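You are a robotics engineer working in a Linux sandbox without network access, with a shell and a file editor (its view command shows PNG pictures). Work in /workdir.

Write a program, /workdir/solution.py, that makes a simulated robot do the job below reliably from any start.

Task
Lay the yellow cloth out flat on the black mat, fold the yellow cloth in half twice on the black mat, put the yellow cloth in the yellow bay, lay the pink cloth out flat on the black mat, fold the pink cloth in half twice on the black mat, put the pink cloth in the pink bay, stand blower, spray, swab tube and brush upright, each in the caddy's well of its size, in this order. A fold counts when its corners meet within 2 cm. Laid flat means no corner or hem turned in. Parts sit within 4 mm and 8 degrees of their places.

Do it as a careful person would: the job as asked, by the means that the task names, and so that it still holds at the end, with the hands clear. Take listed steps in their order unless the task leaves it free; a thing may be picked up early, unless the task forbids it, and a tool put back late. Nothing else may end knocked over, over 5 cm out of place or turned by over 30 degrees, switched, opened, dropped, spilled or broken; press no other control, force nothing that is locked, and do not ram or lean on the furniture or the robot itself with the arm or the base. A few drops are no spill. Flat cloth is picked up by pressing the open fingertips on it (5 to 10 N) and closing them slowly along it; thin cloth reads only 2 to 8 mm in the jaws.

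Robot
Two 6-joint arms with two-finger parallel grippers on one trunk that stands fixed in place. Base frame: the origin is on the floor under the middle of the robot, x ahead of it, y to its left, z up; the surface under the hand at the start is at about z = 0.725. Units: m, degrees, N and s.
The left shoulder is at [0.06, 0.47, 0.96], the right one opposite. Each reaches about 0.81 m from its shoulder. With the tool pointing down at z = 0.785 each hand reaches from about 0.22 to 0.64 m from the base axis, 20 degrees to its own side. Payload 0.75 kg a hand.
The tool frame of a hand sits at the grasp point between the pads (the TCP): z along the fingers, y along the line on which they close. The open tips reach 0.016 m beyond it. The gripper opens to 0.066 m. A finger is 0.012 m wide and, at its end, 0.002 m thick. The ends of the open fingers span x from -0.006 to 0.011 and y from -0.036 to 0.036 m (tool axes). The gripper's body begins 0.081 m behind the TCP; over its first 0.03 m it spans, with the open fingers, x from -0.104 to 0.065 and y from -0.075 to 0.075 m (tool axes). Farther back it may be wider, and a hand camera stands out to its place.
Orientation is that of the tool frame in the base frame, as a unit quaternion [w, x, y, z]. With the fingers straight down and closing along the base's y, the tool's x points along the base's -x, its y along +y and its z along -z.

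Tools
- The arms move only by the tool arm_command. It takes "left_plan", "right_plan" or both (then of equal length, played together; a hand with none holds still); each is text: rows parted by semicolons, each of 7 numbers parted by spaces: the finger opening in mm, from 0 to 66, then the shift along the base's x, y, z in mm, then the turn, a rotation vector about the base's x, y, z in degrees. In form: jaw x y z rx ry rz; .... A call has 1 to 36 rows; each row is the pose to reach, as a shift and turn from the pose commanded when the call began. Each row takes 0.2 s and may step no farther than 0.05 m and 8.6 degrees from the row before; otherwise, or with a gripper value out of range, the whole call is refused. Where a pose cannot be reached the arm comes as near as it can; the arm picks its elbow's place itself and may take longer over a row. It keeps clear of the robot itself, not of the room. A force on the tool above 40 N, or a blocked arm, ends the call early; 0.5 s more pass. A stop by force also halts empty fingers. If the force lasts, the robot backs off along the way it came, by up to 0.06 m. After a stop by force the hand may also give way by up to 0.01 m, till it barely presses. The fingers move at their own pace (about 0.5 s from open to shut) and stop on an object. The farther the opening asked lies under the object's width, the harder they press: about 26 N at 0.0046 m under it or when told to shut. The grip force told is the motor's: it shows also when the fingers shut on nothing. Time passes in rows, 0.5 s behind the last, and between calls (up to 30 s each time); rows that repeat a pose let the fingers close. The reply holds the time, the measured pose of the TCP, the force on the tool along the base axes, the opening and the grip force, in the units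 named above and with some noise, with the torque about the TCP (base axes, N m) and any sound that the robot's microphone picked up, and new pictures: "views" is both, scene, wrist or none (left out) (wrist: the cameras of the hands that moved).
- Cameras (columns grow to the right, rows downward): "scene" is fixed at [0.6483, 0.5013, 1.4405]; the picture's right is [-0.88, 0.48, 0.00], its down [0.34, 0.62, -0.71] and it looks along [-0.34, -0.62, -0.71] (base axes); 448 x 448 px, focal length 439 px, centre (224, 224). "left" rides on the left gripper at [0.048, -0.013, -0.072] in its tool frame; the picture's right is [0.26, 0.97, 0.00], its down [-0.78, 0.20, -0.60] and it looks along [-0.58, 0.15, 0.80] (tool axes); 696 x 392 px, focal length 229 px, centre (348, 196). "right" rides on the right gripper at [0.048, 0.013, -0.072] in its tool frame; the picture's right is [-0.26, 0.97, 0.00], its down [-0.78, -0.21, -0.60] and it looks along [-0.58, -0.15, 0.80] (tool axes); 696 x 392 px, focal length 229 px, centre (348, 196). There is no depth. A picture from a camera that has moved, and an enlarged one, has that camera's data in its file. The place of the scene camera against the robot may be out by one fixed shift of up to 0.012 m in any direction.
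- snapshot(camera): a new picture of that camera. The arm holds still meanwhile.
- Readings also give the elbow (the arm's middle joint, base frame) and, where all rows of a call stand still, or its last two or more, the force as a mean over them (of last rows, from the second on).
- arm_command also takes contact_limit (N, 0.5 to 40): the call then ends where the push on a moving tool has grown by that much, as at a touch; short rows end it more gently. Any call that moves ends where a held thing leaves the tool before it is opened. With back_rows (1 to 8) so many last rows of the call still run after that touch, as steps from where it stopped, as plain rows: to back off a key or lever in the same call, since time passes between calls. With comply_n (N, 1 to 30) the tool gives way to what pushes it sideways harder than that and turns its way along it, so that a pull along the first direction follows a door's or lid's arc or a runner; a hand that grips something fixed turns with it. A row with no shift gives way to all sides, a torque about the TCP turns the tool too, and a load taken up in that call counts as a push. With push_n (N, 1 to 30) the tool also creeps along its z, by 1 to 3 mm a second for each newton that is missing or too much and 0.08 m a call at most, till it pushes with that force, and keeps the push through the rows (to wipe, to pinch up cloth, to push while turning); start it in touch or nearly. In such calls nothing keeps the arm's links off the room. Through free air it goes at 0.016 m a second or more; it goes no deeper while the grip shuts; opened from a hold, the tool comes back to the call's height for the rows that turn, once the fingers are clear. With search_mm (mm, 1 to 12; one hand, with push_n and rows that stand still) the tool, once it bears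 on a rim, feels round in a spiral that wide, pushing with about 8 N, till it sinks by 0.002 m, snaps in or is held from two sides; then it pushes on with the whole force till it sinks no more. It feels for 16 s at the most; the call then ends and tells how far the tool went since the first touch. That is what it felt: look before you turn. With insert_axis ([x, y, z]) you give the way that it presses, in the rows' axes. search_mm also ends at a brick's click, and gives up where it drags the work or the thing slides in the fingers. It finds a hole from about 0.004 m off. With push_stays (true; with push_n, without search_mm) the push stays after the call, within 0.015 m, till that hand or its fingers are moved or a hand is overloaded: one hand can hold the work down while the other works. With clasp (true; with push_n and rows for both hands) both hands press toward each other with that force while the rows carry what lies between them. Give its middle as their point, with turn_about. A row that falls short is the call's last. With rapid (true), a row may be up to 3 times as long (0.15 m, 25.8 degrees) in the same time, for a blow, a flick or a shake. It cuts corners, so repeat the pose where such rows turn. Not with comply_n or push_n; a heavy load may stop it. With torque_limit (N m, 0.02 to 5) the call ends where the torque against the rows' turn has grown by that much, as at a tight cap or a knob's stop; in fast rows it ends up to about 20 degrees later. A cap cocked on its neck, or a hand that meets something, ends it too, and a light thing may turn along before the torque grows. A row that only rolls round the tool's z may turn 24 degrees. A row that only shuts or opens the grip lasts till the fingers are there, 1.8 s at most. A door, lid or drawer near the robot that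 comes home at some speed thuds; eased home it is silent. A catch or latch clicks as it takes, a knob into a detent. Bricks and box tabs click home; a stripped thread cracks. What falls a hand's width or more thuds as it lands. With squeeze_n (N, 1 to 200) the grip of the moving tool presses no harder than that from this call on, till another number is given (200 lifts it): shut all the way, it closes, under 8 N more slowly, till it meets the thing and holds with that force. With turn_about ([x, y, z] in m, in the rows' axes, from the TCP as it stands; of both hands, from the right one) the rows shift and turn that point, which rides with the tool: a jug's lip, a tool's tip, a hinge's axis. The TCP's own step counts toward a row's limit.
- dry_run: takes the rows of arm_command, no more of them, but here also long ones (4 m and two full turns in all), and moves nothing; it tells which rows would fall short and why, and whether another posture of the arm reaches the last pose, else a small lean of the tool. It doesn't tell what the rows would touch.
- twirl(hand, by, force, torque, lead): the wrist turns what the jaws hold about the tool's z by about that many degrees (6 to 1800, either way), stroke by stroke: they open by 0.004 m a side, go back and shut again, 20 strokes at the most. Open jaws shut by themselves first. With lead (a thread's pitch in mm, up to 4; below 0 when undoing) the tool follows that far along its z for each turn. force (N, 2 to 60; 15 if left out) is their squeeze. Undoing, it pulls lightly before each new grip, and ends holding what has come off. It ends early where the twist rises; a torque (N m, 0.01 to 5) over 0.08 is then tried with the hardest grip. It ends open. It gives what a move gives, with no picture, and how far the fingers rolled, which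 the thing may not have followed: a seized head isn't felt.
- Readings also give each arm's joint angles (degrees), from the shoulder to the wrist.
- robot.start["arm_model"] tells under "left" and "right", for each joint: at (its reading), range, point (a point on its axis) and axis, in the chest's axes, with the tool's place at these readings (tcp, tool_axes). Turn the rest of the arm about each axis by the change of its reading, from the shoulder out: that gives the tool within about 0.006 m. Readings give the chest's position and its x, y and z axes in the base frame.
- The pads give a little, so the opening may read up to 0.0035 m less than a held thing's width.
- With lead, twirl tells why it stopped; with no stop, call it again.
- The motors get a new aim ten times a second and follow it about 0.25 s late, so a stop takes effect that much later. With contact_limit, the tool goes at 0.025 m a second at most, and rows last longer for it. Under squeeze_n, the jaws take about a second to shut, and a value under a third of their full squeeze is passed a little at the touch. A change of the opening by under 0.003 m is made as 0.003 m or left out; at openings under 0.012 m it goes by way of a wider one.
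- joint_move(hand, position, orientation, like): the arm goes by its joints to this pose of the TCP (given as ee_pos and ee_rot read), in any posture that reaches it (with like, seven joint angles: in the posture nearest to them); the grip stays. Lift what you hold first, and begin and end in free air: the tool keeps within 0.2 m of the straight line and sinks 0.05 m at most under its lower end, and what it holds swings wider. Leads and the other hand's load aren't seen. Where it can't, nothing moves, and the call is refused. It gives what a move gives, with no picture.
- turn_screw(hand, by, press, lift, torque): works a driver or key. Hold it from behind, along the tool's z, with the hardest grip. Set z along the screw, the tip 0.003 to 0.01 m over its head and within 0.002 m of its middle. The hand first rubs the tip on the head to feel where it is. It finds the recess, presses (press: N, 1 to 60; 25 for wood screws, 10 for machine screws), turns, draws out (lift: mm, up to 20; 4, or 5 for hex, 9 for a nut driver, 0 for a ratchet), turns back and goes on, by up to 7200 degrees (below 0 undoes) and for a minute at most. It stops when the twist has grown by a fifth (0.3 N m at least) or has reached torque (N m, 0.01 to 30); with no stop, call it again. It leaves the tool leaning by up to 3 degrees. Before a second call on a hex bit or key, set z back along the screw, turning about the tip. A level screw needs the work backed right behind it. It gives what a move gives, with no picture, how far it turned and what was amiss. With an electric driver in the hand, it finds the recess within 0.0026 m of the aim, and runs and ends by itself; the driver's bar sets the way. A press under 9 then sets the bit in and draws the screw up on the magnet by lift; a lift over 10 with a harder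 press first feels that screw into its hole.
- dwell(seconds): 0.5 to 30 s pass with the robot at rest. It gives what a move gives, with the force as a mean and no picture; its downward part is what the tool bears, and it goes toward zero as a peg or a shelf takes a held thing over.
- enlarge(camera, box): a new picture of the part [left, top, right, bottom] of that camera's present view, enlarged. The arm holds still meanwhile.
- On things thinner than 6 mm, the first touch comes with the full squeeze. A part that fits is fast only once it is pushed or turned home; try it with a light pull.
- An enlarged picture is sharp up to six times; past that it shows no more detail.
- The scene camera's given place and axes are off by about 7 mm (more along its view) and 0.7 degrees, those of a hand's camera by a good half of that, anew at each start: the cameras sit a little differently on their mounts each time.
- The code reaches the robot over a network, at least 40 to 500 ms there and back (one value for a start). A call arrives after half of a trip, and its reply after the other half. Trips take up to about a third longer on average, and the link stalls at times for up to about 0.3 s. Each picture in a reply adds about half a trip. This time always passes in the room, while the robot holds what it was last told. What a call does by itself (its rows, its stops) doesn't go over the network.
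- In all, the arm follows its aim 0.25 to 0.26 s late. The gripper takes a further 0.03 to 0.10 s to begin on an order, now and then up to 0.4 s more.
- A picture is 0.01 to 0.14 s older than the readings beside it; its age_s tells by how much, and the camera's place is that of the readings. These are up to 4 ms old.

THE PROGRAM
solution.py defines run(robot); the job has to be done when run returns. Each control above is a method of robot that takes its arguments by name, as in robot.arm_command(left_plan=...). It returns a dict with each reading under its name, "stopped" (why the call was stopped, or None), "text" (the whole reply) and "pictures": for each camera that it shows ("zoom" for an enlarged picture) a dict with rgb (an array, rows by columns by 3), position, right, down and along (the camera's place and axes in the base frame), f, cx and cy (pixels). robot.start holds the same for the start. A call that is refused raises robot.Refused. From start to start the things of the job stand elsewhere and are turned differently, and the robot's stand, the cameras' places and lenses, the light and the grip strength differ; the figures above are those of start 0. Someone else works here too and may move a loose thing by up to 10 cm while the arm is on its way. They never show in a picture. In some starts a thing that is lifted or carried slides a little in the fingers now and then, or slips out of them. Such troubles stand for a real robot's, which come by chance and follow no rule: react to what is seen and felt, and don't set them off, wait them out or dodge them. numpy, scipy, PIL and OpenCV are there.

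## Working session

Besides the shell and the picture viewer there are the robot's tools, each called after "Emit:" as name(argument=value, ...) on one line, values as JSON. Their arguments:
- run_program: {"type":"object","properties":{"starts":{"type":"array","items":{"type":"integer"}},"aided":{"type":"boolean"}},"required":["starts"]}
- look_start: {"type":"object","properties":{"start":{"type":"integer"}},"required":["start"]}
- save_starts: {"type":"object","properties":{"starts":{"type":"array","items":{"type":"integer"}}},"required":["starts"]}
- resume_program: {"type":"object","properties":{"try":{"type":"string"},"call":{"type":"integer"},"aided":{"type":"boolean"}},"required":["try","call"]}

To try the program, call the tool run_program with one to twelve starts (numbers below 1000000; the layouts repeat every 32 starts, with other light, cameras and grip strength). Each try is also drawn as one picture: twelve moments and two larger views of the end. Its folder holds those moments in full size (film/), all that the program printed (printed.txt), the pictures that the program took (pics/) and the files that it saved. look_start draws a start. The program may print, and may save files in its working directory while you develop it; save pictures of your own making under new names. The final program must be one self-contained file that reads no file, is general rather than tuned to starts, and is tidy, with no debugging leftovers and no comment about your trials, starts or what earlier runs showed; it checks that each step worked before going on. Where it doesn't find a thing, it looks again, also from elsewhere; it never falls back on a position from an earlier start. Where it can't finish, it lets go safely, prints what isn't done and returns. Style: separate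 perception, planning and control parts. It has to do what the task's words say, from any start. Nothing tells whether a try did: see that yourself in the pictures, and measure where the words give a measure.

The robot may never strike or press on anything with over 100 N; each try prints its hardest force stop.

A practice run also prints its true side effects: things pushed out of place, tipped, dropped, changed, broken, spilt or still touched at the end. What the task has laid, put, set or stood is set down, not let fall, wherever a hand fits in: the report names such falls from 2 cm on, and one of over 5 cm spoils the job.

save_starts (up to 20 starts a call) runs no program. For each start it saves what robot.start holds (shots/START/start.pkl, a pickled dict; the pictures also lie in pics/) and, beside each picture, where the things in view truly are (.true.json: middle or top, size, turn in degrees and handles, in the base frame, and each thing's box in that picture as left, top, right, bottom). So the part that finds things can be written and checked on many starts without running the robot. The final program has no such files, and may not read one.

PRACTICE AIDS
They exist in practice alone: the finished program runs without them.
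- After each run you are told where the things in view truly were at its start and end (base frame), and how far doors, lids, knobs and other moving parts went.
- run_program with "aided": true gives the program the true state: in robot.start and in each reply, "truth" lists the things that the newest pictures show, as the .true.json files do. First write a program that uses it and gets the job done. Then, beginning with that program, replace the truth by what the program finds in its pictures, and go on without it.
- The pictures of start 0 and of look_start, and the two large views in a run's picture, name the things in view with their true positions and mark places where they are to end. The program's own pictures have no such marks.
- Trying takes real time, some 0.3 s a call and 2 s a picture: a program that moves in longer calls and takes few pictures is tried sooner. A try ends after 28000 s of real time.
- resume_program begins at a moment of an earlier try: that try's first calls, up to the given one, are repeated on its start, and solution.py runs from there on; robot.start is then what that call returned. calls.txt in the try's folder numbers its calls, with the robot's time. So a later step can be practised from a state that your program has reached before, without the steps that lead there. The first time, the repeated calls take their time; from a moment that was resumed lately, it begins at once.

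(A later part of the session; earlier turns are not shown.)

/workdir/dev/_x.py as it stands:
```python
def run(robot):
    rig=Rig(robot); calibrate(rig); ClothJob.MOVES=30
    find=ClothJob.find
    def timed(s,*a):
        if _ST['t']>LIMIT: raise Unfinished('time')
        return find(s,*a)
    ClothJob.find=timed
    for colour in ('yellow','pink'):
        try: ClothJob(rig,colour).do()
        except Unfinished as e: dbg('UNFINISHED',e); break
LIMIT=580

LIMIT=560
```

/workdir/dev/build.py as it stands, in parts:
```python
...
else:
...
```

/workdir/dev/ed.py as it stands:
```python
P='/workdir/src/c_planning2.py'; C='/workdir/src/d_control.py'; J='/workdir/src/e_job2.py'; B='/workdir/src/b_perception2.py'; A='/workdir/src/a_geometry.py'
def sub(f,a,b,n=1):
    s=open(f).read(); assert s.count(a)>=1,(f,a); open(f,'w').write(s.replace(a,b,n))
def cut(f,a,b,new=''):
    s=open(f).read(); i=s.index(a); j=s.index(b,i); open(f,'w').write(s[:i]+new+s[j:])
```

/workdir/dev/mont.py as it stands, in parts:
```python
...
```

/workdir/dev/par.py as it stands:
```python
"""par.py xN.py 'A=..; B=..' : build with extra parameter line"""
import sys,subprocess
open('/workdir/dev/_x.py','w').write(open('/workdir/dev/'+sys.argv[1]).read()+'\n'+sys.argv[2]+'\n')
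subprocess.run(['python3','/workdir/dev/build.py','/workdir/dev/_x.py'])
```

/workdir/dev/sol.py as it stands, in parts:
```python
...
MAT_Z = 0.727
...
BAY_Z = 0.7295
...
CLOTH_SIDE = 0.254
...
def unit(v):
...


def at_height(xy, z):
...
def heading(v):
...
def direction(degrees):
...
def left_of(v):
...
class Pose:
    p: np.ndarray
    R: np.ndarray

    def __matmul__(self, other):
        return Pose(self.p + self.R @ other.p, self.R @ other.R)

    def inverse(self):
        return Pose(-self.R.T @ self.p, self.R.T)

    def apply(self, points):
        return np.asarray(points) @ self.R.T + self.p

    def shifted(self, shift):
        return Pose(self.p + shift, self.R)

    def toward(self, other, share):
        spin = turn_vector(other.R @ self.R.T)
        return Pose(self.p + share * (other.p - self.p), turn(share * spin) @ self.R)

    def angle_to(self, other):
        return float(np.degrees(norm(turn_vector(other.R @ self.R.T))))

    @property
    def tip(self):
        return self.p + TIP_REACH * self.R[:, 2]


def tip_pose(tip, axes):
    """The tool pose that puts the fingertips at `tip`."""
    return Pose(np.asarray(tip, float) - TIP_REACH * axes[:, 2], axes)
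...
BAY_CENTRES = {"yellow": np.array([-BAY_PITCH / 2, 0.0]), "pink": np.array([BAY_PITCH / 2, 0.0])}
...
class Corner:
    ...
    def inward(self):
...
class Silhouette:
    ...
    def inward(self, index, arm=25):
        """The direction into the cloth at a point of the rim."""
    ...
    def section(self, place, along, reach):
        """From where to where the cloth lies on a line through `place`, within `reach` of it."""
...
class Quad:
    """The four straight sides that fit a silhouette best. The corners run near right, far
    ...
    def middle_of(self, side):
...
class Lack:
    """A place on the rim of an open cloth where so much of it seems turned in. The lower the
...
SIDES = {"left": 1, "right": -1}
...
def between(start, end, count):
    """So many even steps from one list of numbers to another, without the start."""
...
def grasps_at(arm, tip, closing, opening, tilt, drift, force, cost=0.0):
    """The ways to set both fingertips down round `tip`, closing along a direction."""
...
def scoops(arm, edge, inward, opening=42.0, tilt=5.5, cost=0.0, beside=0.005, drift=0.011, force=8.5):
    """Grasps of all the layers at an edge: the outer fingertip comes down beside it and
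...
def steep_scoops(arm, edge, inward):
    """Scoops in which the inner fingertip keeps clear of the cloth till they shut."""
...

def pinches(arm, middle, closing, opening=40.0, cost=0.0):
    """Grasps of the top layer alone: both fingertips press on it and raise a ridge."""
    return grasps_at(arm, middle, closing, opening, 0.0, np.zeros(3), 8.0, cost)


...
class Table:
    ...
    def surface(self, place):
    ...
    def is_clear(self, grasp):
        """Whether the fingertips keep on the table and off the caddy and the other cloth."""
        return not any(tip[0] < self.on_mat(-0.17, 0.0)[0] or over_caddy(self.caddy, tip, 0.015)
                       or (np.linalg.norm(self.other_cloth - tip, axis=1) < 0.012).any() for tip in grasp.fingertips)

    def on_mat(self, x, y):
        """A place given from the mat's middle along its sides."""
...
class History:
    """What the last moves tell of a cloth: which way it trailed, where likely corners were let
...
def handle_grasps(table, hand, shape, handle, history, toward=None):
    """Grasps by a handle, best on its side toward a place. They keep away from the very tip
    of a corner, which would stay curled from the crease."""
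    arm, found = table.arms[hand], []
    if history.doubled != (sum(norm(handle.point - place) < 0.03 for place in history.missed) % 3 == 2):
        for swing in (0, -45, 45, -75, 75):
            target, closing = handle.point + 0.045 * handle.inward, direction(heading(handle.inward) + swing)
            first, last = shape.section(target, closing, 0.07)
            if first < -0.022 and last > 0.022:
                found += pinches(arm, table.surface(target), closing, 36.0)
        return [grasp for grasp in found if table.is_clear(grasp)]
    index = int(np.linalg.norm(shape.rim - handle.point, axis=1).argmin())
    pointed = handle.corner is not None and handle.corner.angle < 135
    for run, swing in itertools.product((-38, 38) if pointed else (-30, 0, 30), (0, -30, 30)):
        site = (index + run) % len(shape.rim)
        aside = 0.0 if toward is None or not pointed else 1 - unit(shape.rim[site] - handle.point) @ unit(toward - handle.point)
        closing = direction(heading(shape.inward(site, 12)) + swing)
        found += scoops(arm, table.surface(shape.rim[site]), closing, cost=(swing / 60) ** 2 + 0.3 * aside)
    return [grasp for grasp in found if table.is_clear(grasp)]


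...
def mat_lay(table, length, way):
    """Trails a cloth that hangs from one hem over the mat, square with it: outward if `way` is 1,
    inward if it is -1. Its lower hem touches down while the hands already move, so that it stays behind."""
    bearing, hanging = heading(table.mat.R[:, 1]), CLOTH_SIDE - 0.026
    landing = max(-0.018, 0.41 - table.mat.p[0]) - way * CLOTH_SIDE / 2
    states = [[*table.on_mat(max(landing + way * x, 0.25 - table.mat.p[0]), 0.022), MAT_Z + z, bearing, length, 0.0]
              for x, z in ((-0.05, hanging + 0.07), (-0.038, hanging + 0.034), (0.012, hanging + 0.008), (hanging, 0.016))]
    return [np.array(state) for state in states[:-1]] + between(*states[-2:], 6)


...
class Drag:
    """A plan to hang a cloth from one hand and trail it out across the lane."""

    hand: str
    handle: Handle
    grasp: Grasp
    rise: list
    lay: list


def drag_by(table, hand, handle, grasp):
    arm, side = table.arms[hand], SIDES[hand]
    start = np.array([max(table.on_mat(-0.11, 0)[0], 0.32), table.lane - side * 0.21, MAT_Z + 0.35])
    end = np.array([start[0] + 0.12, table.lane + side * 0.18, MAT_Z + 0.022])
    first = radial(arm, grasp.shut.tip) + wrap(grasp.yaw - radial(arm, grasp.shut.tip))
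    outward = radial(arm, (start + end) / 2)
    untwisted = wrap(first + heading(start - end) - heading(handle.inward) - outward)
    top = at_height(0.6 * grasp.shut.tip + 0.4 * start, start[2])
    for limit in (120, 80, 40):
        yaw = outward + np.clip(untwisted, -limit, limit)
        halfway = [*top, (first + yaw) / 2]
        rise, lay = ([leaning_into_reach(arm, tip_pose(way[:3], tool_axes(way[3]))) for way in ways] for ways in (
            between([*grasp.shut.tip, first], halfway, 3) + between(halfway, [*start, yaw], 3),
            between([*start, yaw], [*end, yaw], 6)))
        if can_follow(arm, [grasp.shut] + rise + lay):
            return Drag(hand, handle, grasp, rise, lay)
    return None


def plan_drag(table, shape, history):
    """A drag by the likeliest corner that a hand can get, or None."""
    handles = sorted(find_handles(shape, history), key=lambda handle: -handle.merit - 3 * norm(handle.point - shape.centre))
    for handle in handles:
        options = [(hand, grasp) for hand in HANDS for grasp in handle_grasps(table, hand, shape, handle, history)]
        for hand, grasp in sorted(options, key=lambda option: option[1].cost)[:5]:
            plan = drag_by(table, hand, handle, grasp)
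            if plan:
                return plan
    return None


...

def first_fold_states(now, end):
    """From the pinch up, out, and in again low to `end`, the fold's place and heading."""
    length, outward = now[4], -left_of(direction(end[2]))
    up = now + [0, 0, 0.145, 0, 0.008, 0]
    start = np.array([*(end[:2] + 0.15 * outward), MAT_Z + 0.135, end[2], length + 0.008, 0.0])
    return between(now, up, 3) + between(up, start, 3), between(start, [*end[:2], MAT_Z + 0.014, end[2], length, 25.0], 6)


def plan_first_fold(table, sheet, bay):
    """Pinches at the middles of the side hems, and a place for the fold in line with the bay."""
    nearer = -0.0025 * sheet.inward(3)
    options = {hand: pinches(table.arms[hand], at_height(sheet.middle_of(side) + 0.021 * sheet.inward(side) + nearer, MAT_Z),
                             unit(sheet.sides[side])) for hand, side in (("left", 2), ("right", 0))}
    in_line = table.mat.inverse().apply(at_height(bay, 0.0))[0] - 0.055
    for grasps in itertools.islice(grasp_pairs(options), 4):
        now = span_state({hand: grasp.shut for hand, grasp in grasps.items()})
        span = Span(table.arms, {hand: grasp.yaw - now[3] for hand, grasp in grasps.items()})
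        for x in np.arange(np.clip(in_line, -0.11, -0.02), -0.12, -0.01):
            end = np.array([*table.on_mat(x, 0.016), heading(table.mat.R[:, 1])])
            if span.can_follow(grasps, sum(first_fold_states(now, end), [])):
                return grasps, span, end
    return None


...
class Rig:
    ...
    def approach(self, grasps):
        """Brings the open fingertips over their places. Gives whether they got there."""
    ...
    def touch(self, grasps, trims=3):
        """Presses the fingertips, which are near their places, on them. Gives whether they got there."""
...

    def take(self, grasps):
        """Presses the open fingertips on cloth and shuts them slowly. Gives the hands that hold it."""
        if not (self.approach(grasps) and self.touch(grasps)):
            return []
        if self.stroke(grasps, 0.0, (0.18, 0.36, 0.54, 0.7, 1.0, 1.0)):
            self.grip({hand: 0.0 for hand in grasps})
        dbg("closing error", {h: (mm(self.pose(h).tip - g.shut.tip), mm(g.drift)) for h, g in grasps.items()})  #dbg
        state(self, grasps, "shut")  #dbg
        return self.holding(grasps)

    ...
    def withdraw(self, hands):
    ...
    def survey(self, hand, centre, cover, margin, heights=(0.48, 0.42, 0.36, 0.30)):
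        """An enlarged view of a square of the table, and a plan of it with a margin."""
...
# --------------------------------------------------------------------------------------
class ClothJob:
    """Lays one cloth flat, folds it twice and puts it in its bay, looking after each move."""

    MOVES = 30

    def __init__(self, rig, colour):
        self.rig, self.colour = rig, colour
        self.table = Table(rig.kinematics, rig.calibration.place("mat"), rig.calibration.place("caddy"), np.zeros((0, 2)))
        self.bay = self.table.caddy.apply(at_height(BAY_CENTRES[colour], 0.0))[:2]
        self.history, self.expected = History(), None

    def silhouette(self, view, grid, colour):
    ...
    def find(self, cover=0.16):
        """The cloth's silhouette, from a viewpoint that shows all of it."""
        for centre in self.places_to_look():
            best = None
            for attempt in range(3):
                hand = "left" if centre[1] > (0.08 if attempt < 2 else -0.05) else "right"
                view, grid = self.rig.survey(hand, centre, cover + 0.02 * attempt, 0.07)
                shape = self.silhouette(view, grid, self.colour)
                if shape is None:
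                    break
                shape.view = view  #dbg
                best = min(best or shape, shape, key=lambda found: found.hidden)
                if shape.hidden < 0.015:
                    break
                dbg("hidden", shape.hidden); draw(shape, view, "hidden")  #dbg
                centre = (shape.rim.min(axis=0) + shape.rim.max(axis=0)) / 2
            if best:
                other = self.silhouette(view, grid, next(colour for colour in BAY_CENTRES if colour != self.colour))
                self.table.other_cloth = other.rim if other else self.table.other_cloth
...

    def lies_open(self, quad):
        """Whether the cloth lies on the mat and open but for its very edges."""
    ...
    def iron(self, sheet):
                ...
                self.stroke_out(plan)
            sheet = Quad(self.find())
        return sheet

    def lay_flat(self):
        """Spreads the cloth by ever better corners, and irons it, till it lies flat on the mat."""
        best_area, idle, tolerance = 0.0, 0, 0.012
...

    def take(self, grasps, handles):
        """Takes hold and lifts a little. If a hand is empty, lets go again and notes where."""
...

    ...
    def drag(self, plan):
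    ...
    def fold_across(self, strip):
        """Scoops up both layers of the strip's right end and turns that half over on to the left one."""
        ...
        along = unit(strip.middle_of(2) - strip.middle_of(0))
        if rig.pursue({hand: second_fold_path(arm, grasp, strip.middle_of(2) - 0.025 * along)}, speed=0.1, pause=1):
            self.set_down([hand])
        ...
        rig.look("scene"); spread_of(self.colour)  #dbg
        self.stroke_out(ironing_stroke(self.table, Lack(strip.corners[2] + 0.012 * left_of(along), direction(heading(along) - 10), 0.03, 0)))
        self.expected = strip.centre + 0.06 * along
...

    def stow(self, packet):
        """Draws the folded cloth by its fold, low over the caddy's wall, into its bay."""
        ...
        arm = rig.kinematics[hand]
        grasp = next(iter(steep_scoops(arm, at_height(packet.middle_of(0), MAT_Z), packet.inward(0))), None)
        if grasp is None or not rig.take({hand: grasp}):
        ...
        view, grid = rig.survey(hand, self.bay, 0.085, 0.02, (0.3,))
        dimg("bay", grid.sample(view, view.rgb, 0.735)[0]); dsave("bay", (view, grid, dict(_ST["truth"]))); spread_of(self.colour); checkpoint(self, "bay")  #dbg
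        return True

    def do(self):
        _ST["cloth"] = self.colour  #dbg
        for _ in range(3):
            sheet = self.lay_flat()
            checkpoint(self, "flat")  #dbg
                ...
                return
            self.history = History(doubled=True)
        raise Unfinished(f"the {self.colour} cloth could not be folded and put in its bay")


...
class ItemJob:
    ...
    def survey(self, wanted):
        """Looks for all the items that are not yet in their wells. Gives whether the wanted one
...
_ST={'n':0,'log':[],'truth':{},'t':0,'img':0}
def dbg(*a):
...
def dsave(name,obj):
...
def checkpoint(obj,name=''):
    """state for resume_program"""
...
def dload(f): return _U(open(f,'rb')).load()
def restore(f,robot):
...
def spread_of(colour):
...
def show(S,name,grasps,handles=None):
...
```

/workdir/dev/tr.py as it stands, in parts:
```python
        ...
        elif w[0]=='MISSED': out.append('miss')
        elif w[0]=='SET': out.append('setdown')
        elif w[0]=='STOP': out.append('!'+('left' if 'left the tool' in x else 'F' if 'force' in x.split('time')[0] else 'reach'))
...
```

View /workdir/view/a.png

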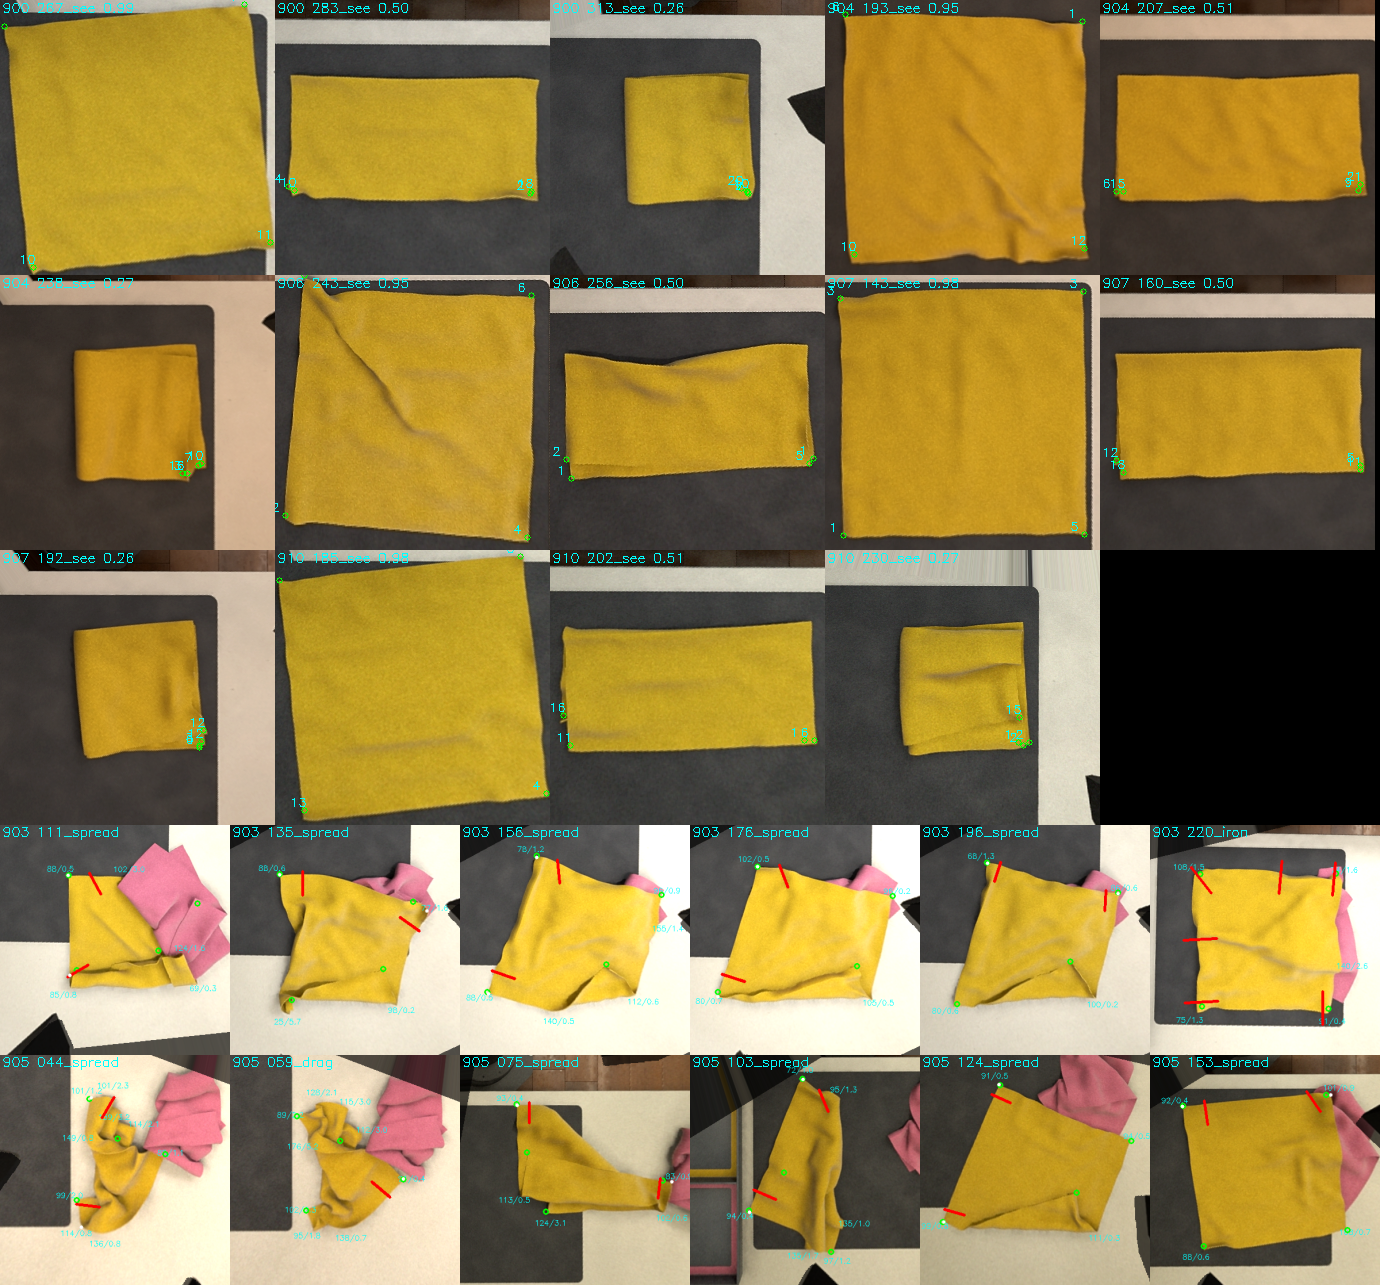

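```bash
cd /workdir; python3 dev/mont.py 230 6 081_906:258,273,287,301,314 081_911:69,125,137,149 081_909:270,287 081_910:65 081_908:71; grep -h "pressed\|closing\|MISSED" runs/081_start906/dbg.txt | tail -16 | cut -c1-190;  grep -h -B3 "MISSED" runs/081_start911/dbg.txt | cut -c1-190
```

```text
[248 406s] pressed {'left': ([435, 24, 730], [0.5, -0.1, 8.1], 39.6), 'right': ([424, -188, 732], [-2.6, -2.3, 7.7], 40.2)}
[249 414s] closing error {'left': ([-0.8, 0.7, 2.5], [0.0, 0.0, 0.0]), 'right': ([3.8, 2.1, 4.7], [0.0, 0.0, 0.0])}
[268 446s] pressed {'left': ([357, 12, 730], [-0.2, 0.5, 7.4], 36.0), 'right': ([366, -177, 731], [-1.2, -1.0, 5.5], 36.0)}
[269 454s] closing error {'left': ([2.9, -1.0, 2.5], [0.0, 0.0, 0.0]), 'right': ([1.7, 3.3, 4.1], [0.0, 0.0, 0.0])}
[269 454s] MISSED ['left']
[282 475s] pressed {'left': ([418, 17, 730], [-2.9, 2.5, 8.6], 36.0), 'right': ([432, -176, 730], [-3.1, -2.6, 9.2], 36.0)}
[283 478s] closing error {'left': ([2.3, 2.9, 2.8], [0.0, 0.0, 0.0]), 'right': ([3.1, 2.2, 3.6], [0.0, 0.0, 0.0])}
[283 478s] MISSED ['left']
[295 497s] pressed {'left': ([420, 20, 730], [1.3, -1.2, 8.5], 36.0), 'right': ([437, -175, 730], [-2.0, -0.9, 9.2], 36.0)}
[296 504s] closing error {'left': ([-1.9, 0.8, 2.6], [0.0, 0.0, 0.0]), 'right': ([4.3, 1.5, 3.6], [0.0, 0.0, 0.0])}
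[297 506s] MISSED ['left']
[308 524s] pressed {'left': ([356, 7, 730], [0.9, -2.3, 9.0], 36.0), 'right': ([374, -186, 731], [-1.2, -1.5, 7.7], 36.0)}
[309 537s] closing error {'left': ([1.6, -2.0, 2.7], [0.0, 0.0, 0.0]), 'right': ([-1.4, 1.4, 3.9], [0.0, 0.0, 0.0])}
[310 539s] MISSED ['left']
[318 552s] pressed {'right': ([435, -179, 731], [-3.5, -2.6, 6.7], 35.7)}
[319 560s] closing error {'right': ([2.1, 2.3, 3.6], [0.0, 0.0, 0.0])}
[77 128s] pressed {'left': ([599, 126, 730], [2.2, -1.1, 6.8], 36.4), 'right': ([521, 33, 734], [-0.5, 0.7, 8.6], 36.0)}
[78 135s] closing error {'left': ([1.6, -0.5, 5.6], [0.0, 0.0, 0.0]), 'right': ([5.8, -0.5, 7.1], [0.0, 0.0, 0.0])}
[78 135s] shut {'left': ([599, 126, 731], [1.8, -1.6, 5.0], 2.0), 'right': ([524, 29, 734], [0.2, -0.2, 6.6], 0.0)}
[78 135s] MISSED ['right']
--
[132 230s] pressed {'left': ([489, -1, 732], [1.0, -0.4, 8.2], 35.6), 'right': ([618, -136, 731], [0.7, 0.2, 9.3], 35.6)}
[133 247s] closing error {'left': ([-0.6, -5.2, 4.8], [0.0, 0.0, 0.0]), 'right': ([1.5, 4.4, 4.8], [0.0, 0.0, 0.0])}
[133 247s] shut {'left': ([487, -4, 732], [0.9, -1.7, 5.3], 2.4), 'right': ([616, -133, 730], [-0.3, 1.2, 6.3], 0.0)}
[133 247s] MISSED ['right']
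--
[144 270s] pressed {'left': ([488, -7, 732], [1.4, -0.7, 7.0], 36.0), 'right': ([616, -141, 731], [0.9, -0.3, 6.7], 36.0)}
[145 278s] closing error {'left': ([-1.6, -5.4, 5.1], [0.0, 0.0, 0.0]), 'right': ([-1.1, 9.4, 6.5], [0.0, 0.0, 0.0])}
[145 278s] shut {'left': ([483, -10, 732], [-0.4, -0.1, 4.0], 2.4), 'right': ([612, -134, 732], [-0.8, 0.6, 5.7], 0.0)}
[145 278s] MISSED ['right']
```

View /workdir/view/a.png

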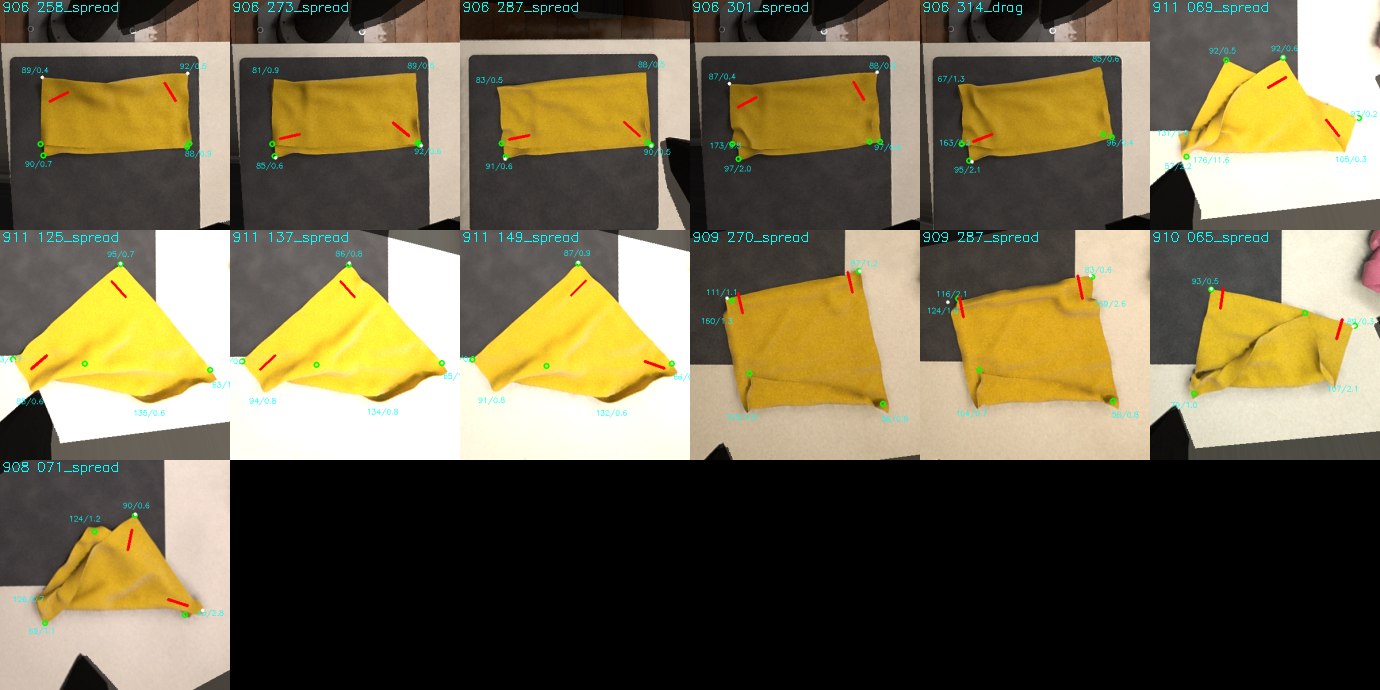

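```bash
cd /workdir; cat > /tmp/e.py <<'E'
exec(open('/workdir/dev/ed.py').read())
cut(P,'    bearing, hanging = heading(table.mat.R[:, 1]), CLOTH_SIDE - 0.026','    return [np.array(state)','''    bearing, hanging = heading(table.mat.R[:, 1]), CLOTH_SIDE - 0.026
    landing, end = (max(-0.018, 0.41 - table.mat.p[0]) - CLOTH_SIDE / 2, hanging) if way > 0 else (0.12, hanging - 0.011)
    states = [[*table.on_mat(max(landing + way * x, 0.25 - table.mat.p[0]), 0.019), MAT_Z + z, bearing, length, 0.0]
              for x, z in ((-0.05, hanging + 0.07), (-0.038, hanging + 0.034), (0.012, hanging + 0.008), (end, 0.016))]
''')
cut(P,'def first_fold_states','def plan_first_fold','''def first_fold_states(now, end):
    """From the pinch up, out, and in again to `end`, the fold's place and heading. The hems
    first brush along the mat, which combs them back."""
    def state(run, z, slack, roll):
        return np.array([*(end[:2] - run * left_of(direction(end[2]))), MAT_Z + z, end[2], now[4] + slack, roll])

    up, start, combed = now + [0, 0, 0.145, 0, 0.008, 0], state(0.17, 0.135, 0.008, 0.0), state(0.1, 0.094, 0.006, 5.0)
    return between(now, up, 3) + between(up, start, 3), [state(0.155, 0.113, 0.008, 0.0), combed] + between(combed, state(0.0, 0.014, 0.0, 25.0), 5)


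''')
sub(P,'''        for swing in (0, -45, 45, -75, 75):
            target, closing = handle.point + 0.045 * handle.inward, direction(heading(handle.inward) + swing)
            first, last = shape.section(target, closing, 0.07)
            if first < -0.022 and last > 0.022:
                found += pinches(arm, table.surface(target), closing, 36.0)
''','''        for swing, cost in ((-45, 0.0), (45, 0.0), (0, 1.0), (-75, 1.0), (75, 1.0)):
            target, closing = handle.point + 0.045 * handle.inward, direction(heading(handle.inward) + swing)
            first, last = shape.section(target, closing, 0.07)
            if first < -0.023 and last > 0.023:
                found += pinches(arm, table.surface(target), closing, 42.0, cost)
''')
sub(P,"axis=1) < 0.012).any()","axis=1) < 0.018).any()")
sub(P,'''    @property
    def lane(self):''','''    @property
    def is_crowded(self):
        """Whether the other cloth has come too near to the mat."""
        return bool((self.other_cloth[:, 1] < self.mat.p[1] + 0.21).any())

    @property
    def lane(self):''')
cut(P,'def drag_by','    first = radial','''def drag_ends(table, hand, aside):
    """Where the hand begins and ends its trail: across the lane or, `aside`, far to the left of it."""
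    if aside:
        start, end = table.on_mat(-0.1, 0.37), table.on_mat(0.16, 0.37)
    else:
        start = np.array([max(table.on_mat(-0.11, 0)[0], 0.32), table.lane - SIDES[hand] * 0.21])
        end = start + [0.12, SIDES[hand] * 0.39]
    return at_height(start, MAT_Z + 0.35), at_height(end, MAT_Z + 0.022)


def drag_by(table, hand, handle, grasp, aside):
    arm, (start, end) = table.arms[hand], drag_ends(table, hand, aside)
''')
sub(P,'def plan_drag(table, shape, history):','def plan_drag(table, shape, history, aside=False):')
sub(P,'plan = drag_by(table, hand, handle, grasp)','plan = drag_by(table, hand, handle, grasp, aside)')
sub(P,'"""A plan to hang a cloth from one hand and trail it out across the lane."""','"""A plan to hang a cloth from one hand and trail it out."""')
sub(J,'''        self.rig, self.colour = rig, colour
''','''        self.rig, self.colour = rig, colour
        self.other_colour = next(other for other in BAY_CENTRES if other != colour)
''')
sub(J,"next(colour for colour in BAY_CENTRES if colour != self.colour))","self.other_colour)")
sub(J,'''            sheet = Quad(self.find())
            if self.lies_open(sheet):
''','''            sheet = Quad(self.find())
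            if self.table.is_crowded and self.make_room():
                continue
            if self.lies_open(sheet):
''')
sub(J,'''    def take(self, grasps, handles):''','''    def make_room(self):
        """Drags the other cloth away from the mat. Gives whether it could be reached."""
        other = ClothJob(self.rig, self.other_colour)
        other.expected = self.table.other_cloth.mean(axis=0)
        shape = other.find()
        other.table.other_cloth = np.zeros((0, 2)) if self.rooms_made % 2 else other.table.other_cloth
        plan = plan_drag(other.table, shape, other.history, aside=True) or plan_drag(other.table, shape, other.history)
        self.rooms_made += 1
        if plan:
            show(shape, "drag", {plan.hand: plan.grasp}, {plan.hand: plan.handle}); dbg("ROOM")  #dbg
            other.drag(plan)
            self.table.other_cloth, self.history = np.zeros((0, 2)), History()
        return plan is not None

    def take(self, grasps, handles):''')
sub(J,'''        other.table.other_cloth = np.zeros((0, 2)) if self.rooms_made % 2 else other.table.other_cloth
''','')
sub(J,'''        self.rooms_made += 1
''','')
sub(J,"- 0.025 * along)}","- 0.022 * along)}")
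sub(J,"Lack(strip.corners[2] + 0.012 * left_of(along), direction(heading(along) - 10), 0.03, 0)","Lack(strip.corners[2] + 0.004 * left_of(along), direction(heading(along) - 30), 0.03, 0)")
sub(J,"steep_scoops(arm, at_height(packet.middle_of(0), MAT_Z), packet.inward(0))","scoops(arm, at_height(packet.middle_of(0), MAT_Z), packet.inward(0), *STOW)")
sub(J,"class ClothJob:","STOW = (32.0, 12.0, 0.0, 0.005, 0.014, 7.0)\n\n\nclass ClothJob:")
sub(J,"self.history = History(doubled=True)","self.history = History(direction(0), doubled=True)")
sub('/workdir/dev/tr.py',"        elif w[0]=='SET'","        elif w[0]=='ROOM': out.append('room')\n        elif w[0]=='SET'")
E
python3 /tmp/e.py; cat > dev/x44.py <<'E'
def run(robot):
    job=restore('/workdir/runs/%s/ck/%sstrip.pkl'%BASE,robot); rig=job.rig; _ST['cloth']=job.colour
    job.other_colour='pink' if job.colour=='yellow' else 'yellow'; job.history=History()
    v,g,_=dload('/workdir/runs/%s/d/%s_see.pkl'%BASE); strip=Quad(job.silhouette(v,g,job.colour))
    packet=job.fold_across(strip); job.stow(packet)
    print(''.join(l[:100].rstrip()+'\n' for l in open('dbg.txt') if 'REL' in l or 'laid' in l or 'STOP' in l or '] packet' in l))
BASE=('076_start805','142')
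E
python3 dev/par.py x44.py ''
```

```text
(no output)
```

Emit:
resume_program(try="076_start805", call=142, aided=true)

```text
start 805: the program ran to its end; ended at 306 s after 48 calls; force stops 0; side effects: none; picture: runs/082_start805/film.png
truly, at the start (base frame, m): yellow cloth middle [0.483, 0.14, 0.74], its own corners [[0.381, 0.099, 0.726], [0.451, 0.147, 0.726], [0.557, 0.076, 0.727], [0.478, 0.23, 0.727]], 29% lying open; black mat top [0.45, -0.1, 0.727], turned -90.0 degrees; yellow bay top [0.396, -0.37, 0.729], turned -90.0 degrees; pink cloth middle [0.42, 0.264, 0.741], its own corners [[0.429, 0.337, 0.726], [0.504, 0.282, 0.726], [0.403, 0.32, 0.729], [0.329, 0.294, 0.726]], 27% lying open; pink bay top [0.564, -0.37, 0.729], turned -90.0 degrees; air blower middle [0.338, -0.562, 0.777], turned -101.0 degrees; screen spray middle [0.69, -0.55, 0.777], turned -172.0 degrees; swab tube middle [0.425, -0.583, 0.764], turned -47.0 degrees; dusting brush middle [0.569, -0.572, 0.769], turned -64.0 degrees
truly, at the end (base frame, m): yellow cloth middle [0.395, -0.37, 0.733], its own corners [[0.46, -0.32, 0.738], [0.457, -0.307, 0.733], [0.454, -0.307, 0.731], [0.452, -0.308, 0.73]], 26% lying open; yellow bay top [0.396, -0.37, 0.729], turned -90.0 degrees; pink cloth middle [0.42, 0.264, 0.741], its own corners [[0.429, 0.337, 0.726], [0.504, 0.282, 0.726], [0.403, 0.32, 0.729], [0.329, 0.294, 0.726]], 27% lying open; pink bay top [0.564, -0.37, 0.729], turned -90.0 degrees; air blower middle [0.338, -0.562, 0.777], turned -101.0 degrees; screen spray middle [0.69, -0.55, 0.777], turned -172.0 degrees; swab tube middle [0.425, -0.583, 0.764], turned -47.0 degrees; dusting brush middle [0.569, -0.572, 0.769],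 turned -64.0 degrees; cleaning caddy middle [0.48, -0.396, 0.739], turned -90.0 degrees; array drive middle [0.365, 0.473, 0.783], turned -90.0 degrees; array drive middle [0.365, 0.501, 0.783], turned -90.0 degrees; array drive middle [0.365, 0.529, 0.783], turned -90.0 degrees; array drive middle [0.365, 0.557, 0.783], turned -90.0 degrees; memory module middle [0.484, 0.459, 0.748], turned -90.0 degrees; drive rack middle [0.365, 0.515, 0.74], turned -90.0 degrees; controller card middle [0.518, 0.538, 0.76], turned -90.0 degrees
[152 248s] laid {'right': ([397, 29, 744], [3.2, 3.6, -0.3], 2.4)}
[165 264s] REL [[4, 0, 1], [2, 4, 2], [-2, -3, 13]] max 14 [0.4, -0.013, 0.731] 0.745
[177 284s] REL [[4, -1, 1], [5, 4, 2], [4, 1, 7]] max 8 [0.403, -0.011, 0.731] 0.74
[177 284s] packet [132.8, 132.9, 135.2, 132.7] dent bulge blunt skew margin [1.1, 1.0, 8.2, 8.6, 6.2
[186 300s] laid {'right': ([404, -413, 750], [0.3, -0.5, 0.9], 3.6)}
[190 306s] REL [[2, 1, 1], [5, 1, 3], [8, -12, 8]] max 16 [0.395, -0.37, 0.733] 0.744
```

```bash
cd /workdir; HALF=0.1 python3 dev/crop.py 0.6 4 082_start805/d/177_see 082_start805/d/190_bay '081_start9*/d/*_bay'; grep -h "closing\|pressed" runs/082_start805/dbg.txt | tail -2
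```

```text
[182 291s] pressed {'right': ([409, -63, 732], [-0.2, -0.9, 7.8], 31.8)}
[183 292s] closing error {'right': ([2.0, -2.3, 3.4], [-1.0, 14.0, -3.3])}
```

View /workdir/view/a.png

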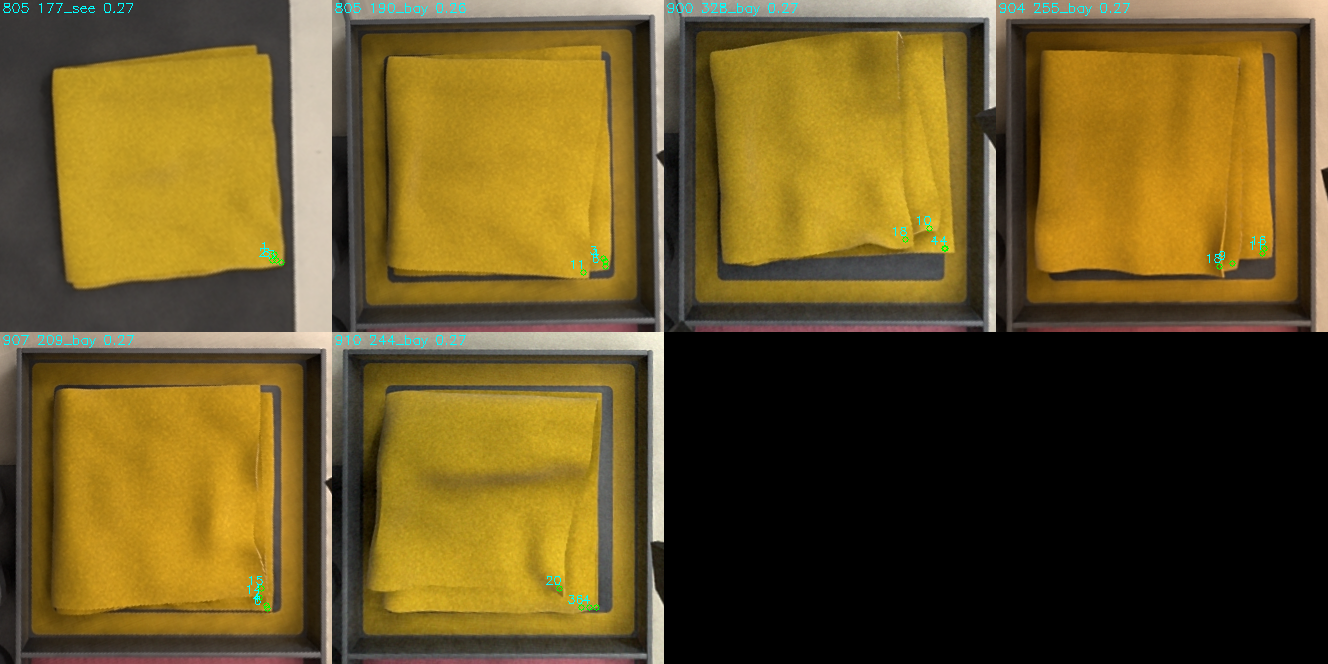

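```bash
cd /workdir; cat > /tmp/e.py <<'E'
exec(open('/workdir/dev/ed.py').read())
sub(P,'''def pinches(arm''','''def nudges(arm, middle, shift):
    """Strokes in which both fingertips, side by side, push the top layer along."""
    return grasps_at(arm, middle, left_of(unit(shift)), 30.0, 0.0, at_height(shift, 0.0), 7.0)


def pinches(arm''')
sub(P,"table.on_mat(x, 0.016)","table.on_mat(x, 0.013)")
sub(C,'''    def take(self, grasps):''','''    def nudge(self, hand, stroke):
        """Presses the fingertips on cloth and slides them along."""
        if self.approach({hand: stroke}) and self.touch({hand: stroke}, trims=1):
            self.stroke({hand: stroke}, stroke.opening, (0.25, 0.5, 0.75, 1.0, 1.0))
            state(self, [hand], "nudged")  #dbg
        self.withdraw([hand])

    def take(self, grasps):''')
sub(J,'''spread_of(self.colour); checkpoint(self, "bay")  #dbg
''','''spread_of(self.colour); checkpoint(self, "bay")  #dbg
        caddy = self.table.caddy
        for stroke in nudges(arm, at_height(self.bay + caddy.R[:2, :2] @ [0.025, 0.015], BAY_Z + 0.005), 0.011 * caddy.R[:2, 1])[:1]:
            rig.nudge(hand, stroke)
        view, grid = rig.survey(hand, self.bay, 0.085, 0.02, (0.3,))
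        dsave("bay", (view, grid, dict(_ST["truth"]))); spread_of(self.colour)  #dbg
''')
sub(J,"*STOW)","32.0, 12.0, drift=0.014, force=7.0)")
cut(J,"STOW = (","class ClothJob:")
E
python3 /tmp/e.py; sed -i "s/or 'laid' in l/or 'nudged' in l or 'pressed' in l/" dev/x44.py; python3 dev/par.py x44.py ''
```

```text
(no output)
```

Emit:
resume_program(try="076_start805", call=142, aided=true)

```text
start 805: the program ran to its end; ended at 310 s after 49 calls; force stops 0; side effects: none; picture: runs/083_start805/film.png
truly, at the start (base frame, m): yellow cloth middle [0.483, 0.14, 0.74], its own corners [[0.381, 0.099, 0.726], [0.451, 0.147, 0.726], [0.557, 0.076, 0.727], [0.478, 0.23, 0.727]], 29% lying open; black mat top [0.45, -0.1, 0.727], turned -90.0 degrees; yellow bay top [0.396, -0.37, 0.729], turned -90.0 degrees; pink cloth middle [0.42, 0.264, 0.741], its own corners [[0.429, 0.337, 0.726], [0.504, 0.282, 0.726], [0.403, 0.32, 0.729], [0.329, 0.294, 0.726]], 27% lying open; pink bay top [0.564, -0.37, 0.729], turned -90.0 degrees; air blower middle [0.338, -0.562, 0.777], turned -101.0 degrees; screen spray middle [0.69, -0.55, 0.777], turned -172.0 degrees; swab tube middle [0.425, -0.583, 0.764], turned -47.0 degrees; dusting brush middle [0.569, -0.572, 0.769], turned -64.0 degrees
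truly, at the end (base frame, m): yellow cloth middle [0.394, -0.367, 0.733], its own corners [[0.453, -0.303, 0.738], [0.453, -0.301, 0.733], [0.451, -0.305, 0.732], [0.449, -0.306, 0.73]], 27% lying open; black mat top [0.45, -0.1, 0.727], turned -90.0 degrees; yellow bay top [0.396, -0.37, 0.729], turned -90.0 degrees; pink cloth middle [0.42, 0.264, 0.741], its own corners [[0.429, 0.337, 0.726], [0.504, 0.282, 0.726], [0.403, 0.32, 0.729], [0.329, 0.294, 0.726]], 27% lying open; pink bay top [0.564, -0.37, 0.729], turned -90.0 degrees; air blower middle [0.338, -0.562, 0.777], turned -101.0 degrees; screen spray middle [0.69, -0.55, 0.777], turned -172.0 degrees; swab tube middle [0.425, -0.583, 0.764], turned -47.0 degrees; dusting brush middle [0.569, -0.572, 0.769], turned -64.0 degrees; cleaning caddy middle [0.48, -0.395, 0.739], turned -90.0 degrees; array drive middle [0.365, 0.473, 0.783], turned -90.0 degrees; array drive middle [0.365, 0.501, 0.783], turned -90.0 degrees; array drive middle [0.365, 0.529, 0.783], turned -90.0 degrees; array drive middle [0.365, 0.557, 0.783], turned -90.0 degrees; drive rack middle [0.365, 0.515, 0.74], turned -90.0 degrees; memory module middle [0.484, 0.459, 0.748], turned -90.0 degrees
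[148 241s] pressed {'right': ([404, -196, 730], [-0.8, -0.3, 9.2], 32.4)}
[158 256s] pressed {'right': ([397, -3, 732], [-0.7, 0.8, 6.3], 8.4)}
[161 260s] REL [[2, 6, 1], [4, 0, 2], [-3, 2, 11]] max 12 [0.4, -0.015, 0.732] 0.744
[165 267s] pressed {'left': ([430, 7, 731], [-4.1, 5.4, 5.6], 8.1)}
[169 275s] REL [[4, 0, 1], [5, 7, 2], [3, 5, 8]] max 10 [0.403, -0.015, 0.731] 0.742
[169 275s] packet [133.2, 131.6, 133.6, 132.0] dent bulge blunt skew margin [1.0, 1.2, 6.6, 7.7, 10.
[175 283s] pressed {'right': ([407, -65, 732], [-0.9, -0.9, 8.3], 31.8)}
[182 297s] REL [[2, 0, 2], [4, 2, 3], [8, -10, 8]] max 15 [0.394, -0.371, 0.733] 0.745
[187 304s] pressed {'right': ([424, -352, 734], [-2.2, -0.8, 5.7], 29.7)}
[188 306s] nudged {'right': ([423, -339, 733], [-3.2, -5.1, 7.6], 29.7)}
[191 310s] REL [[2, 1, 2], [4, 5, 3], [4, 3, 8]] max 9 [0.394, -0.367, 0.733] 0.743
```

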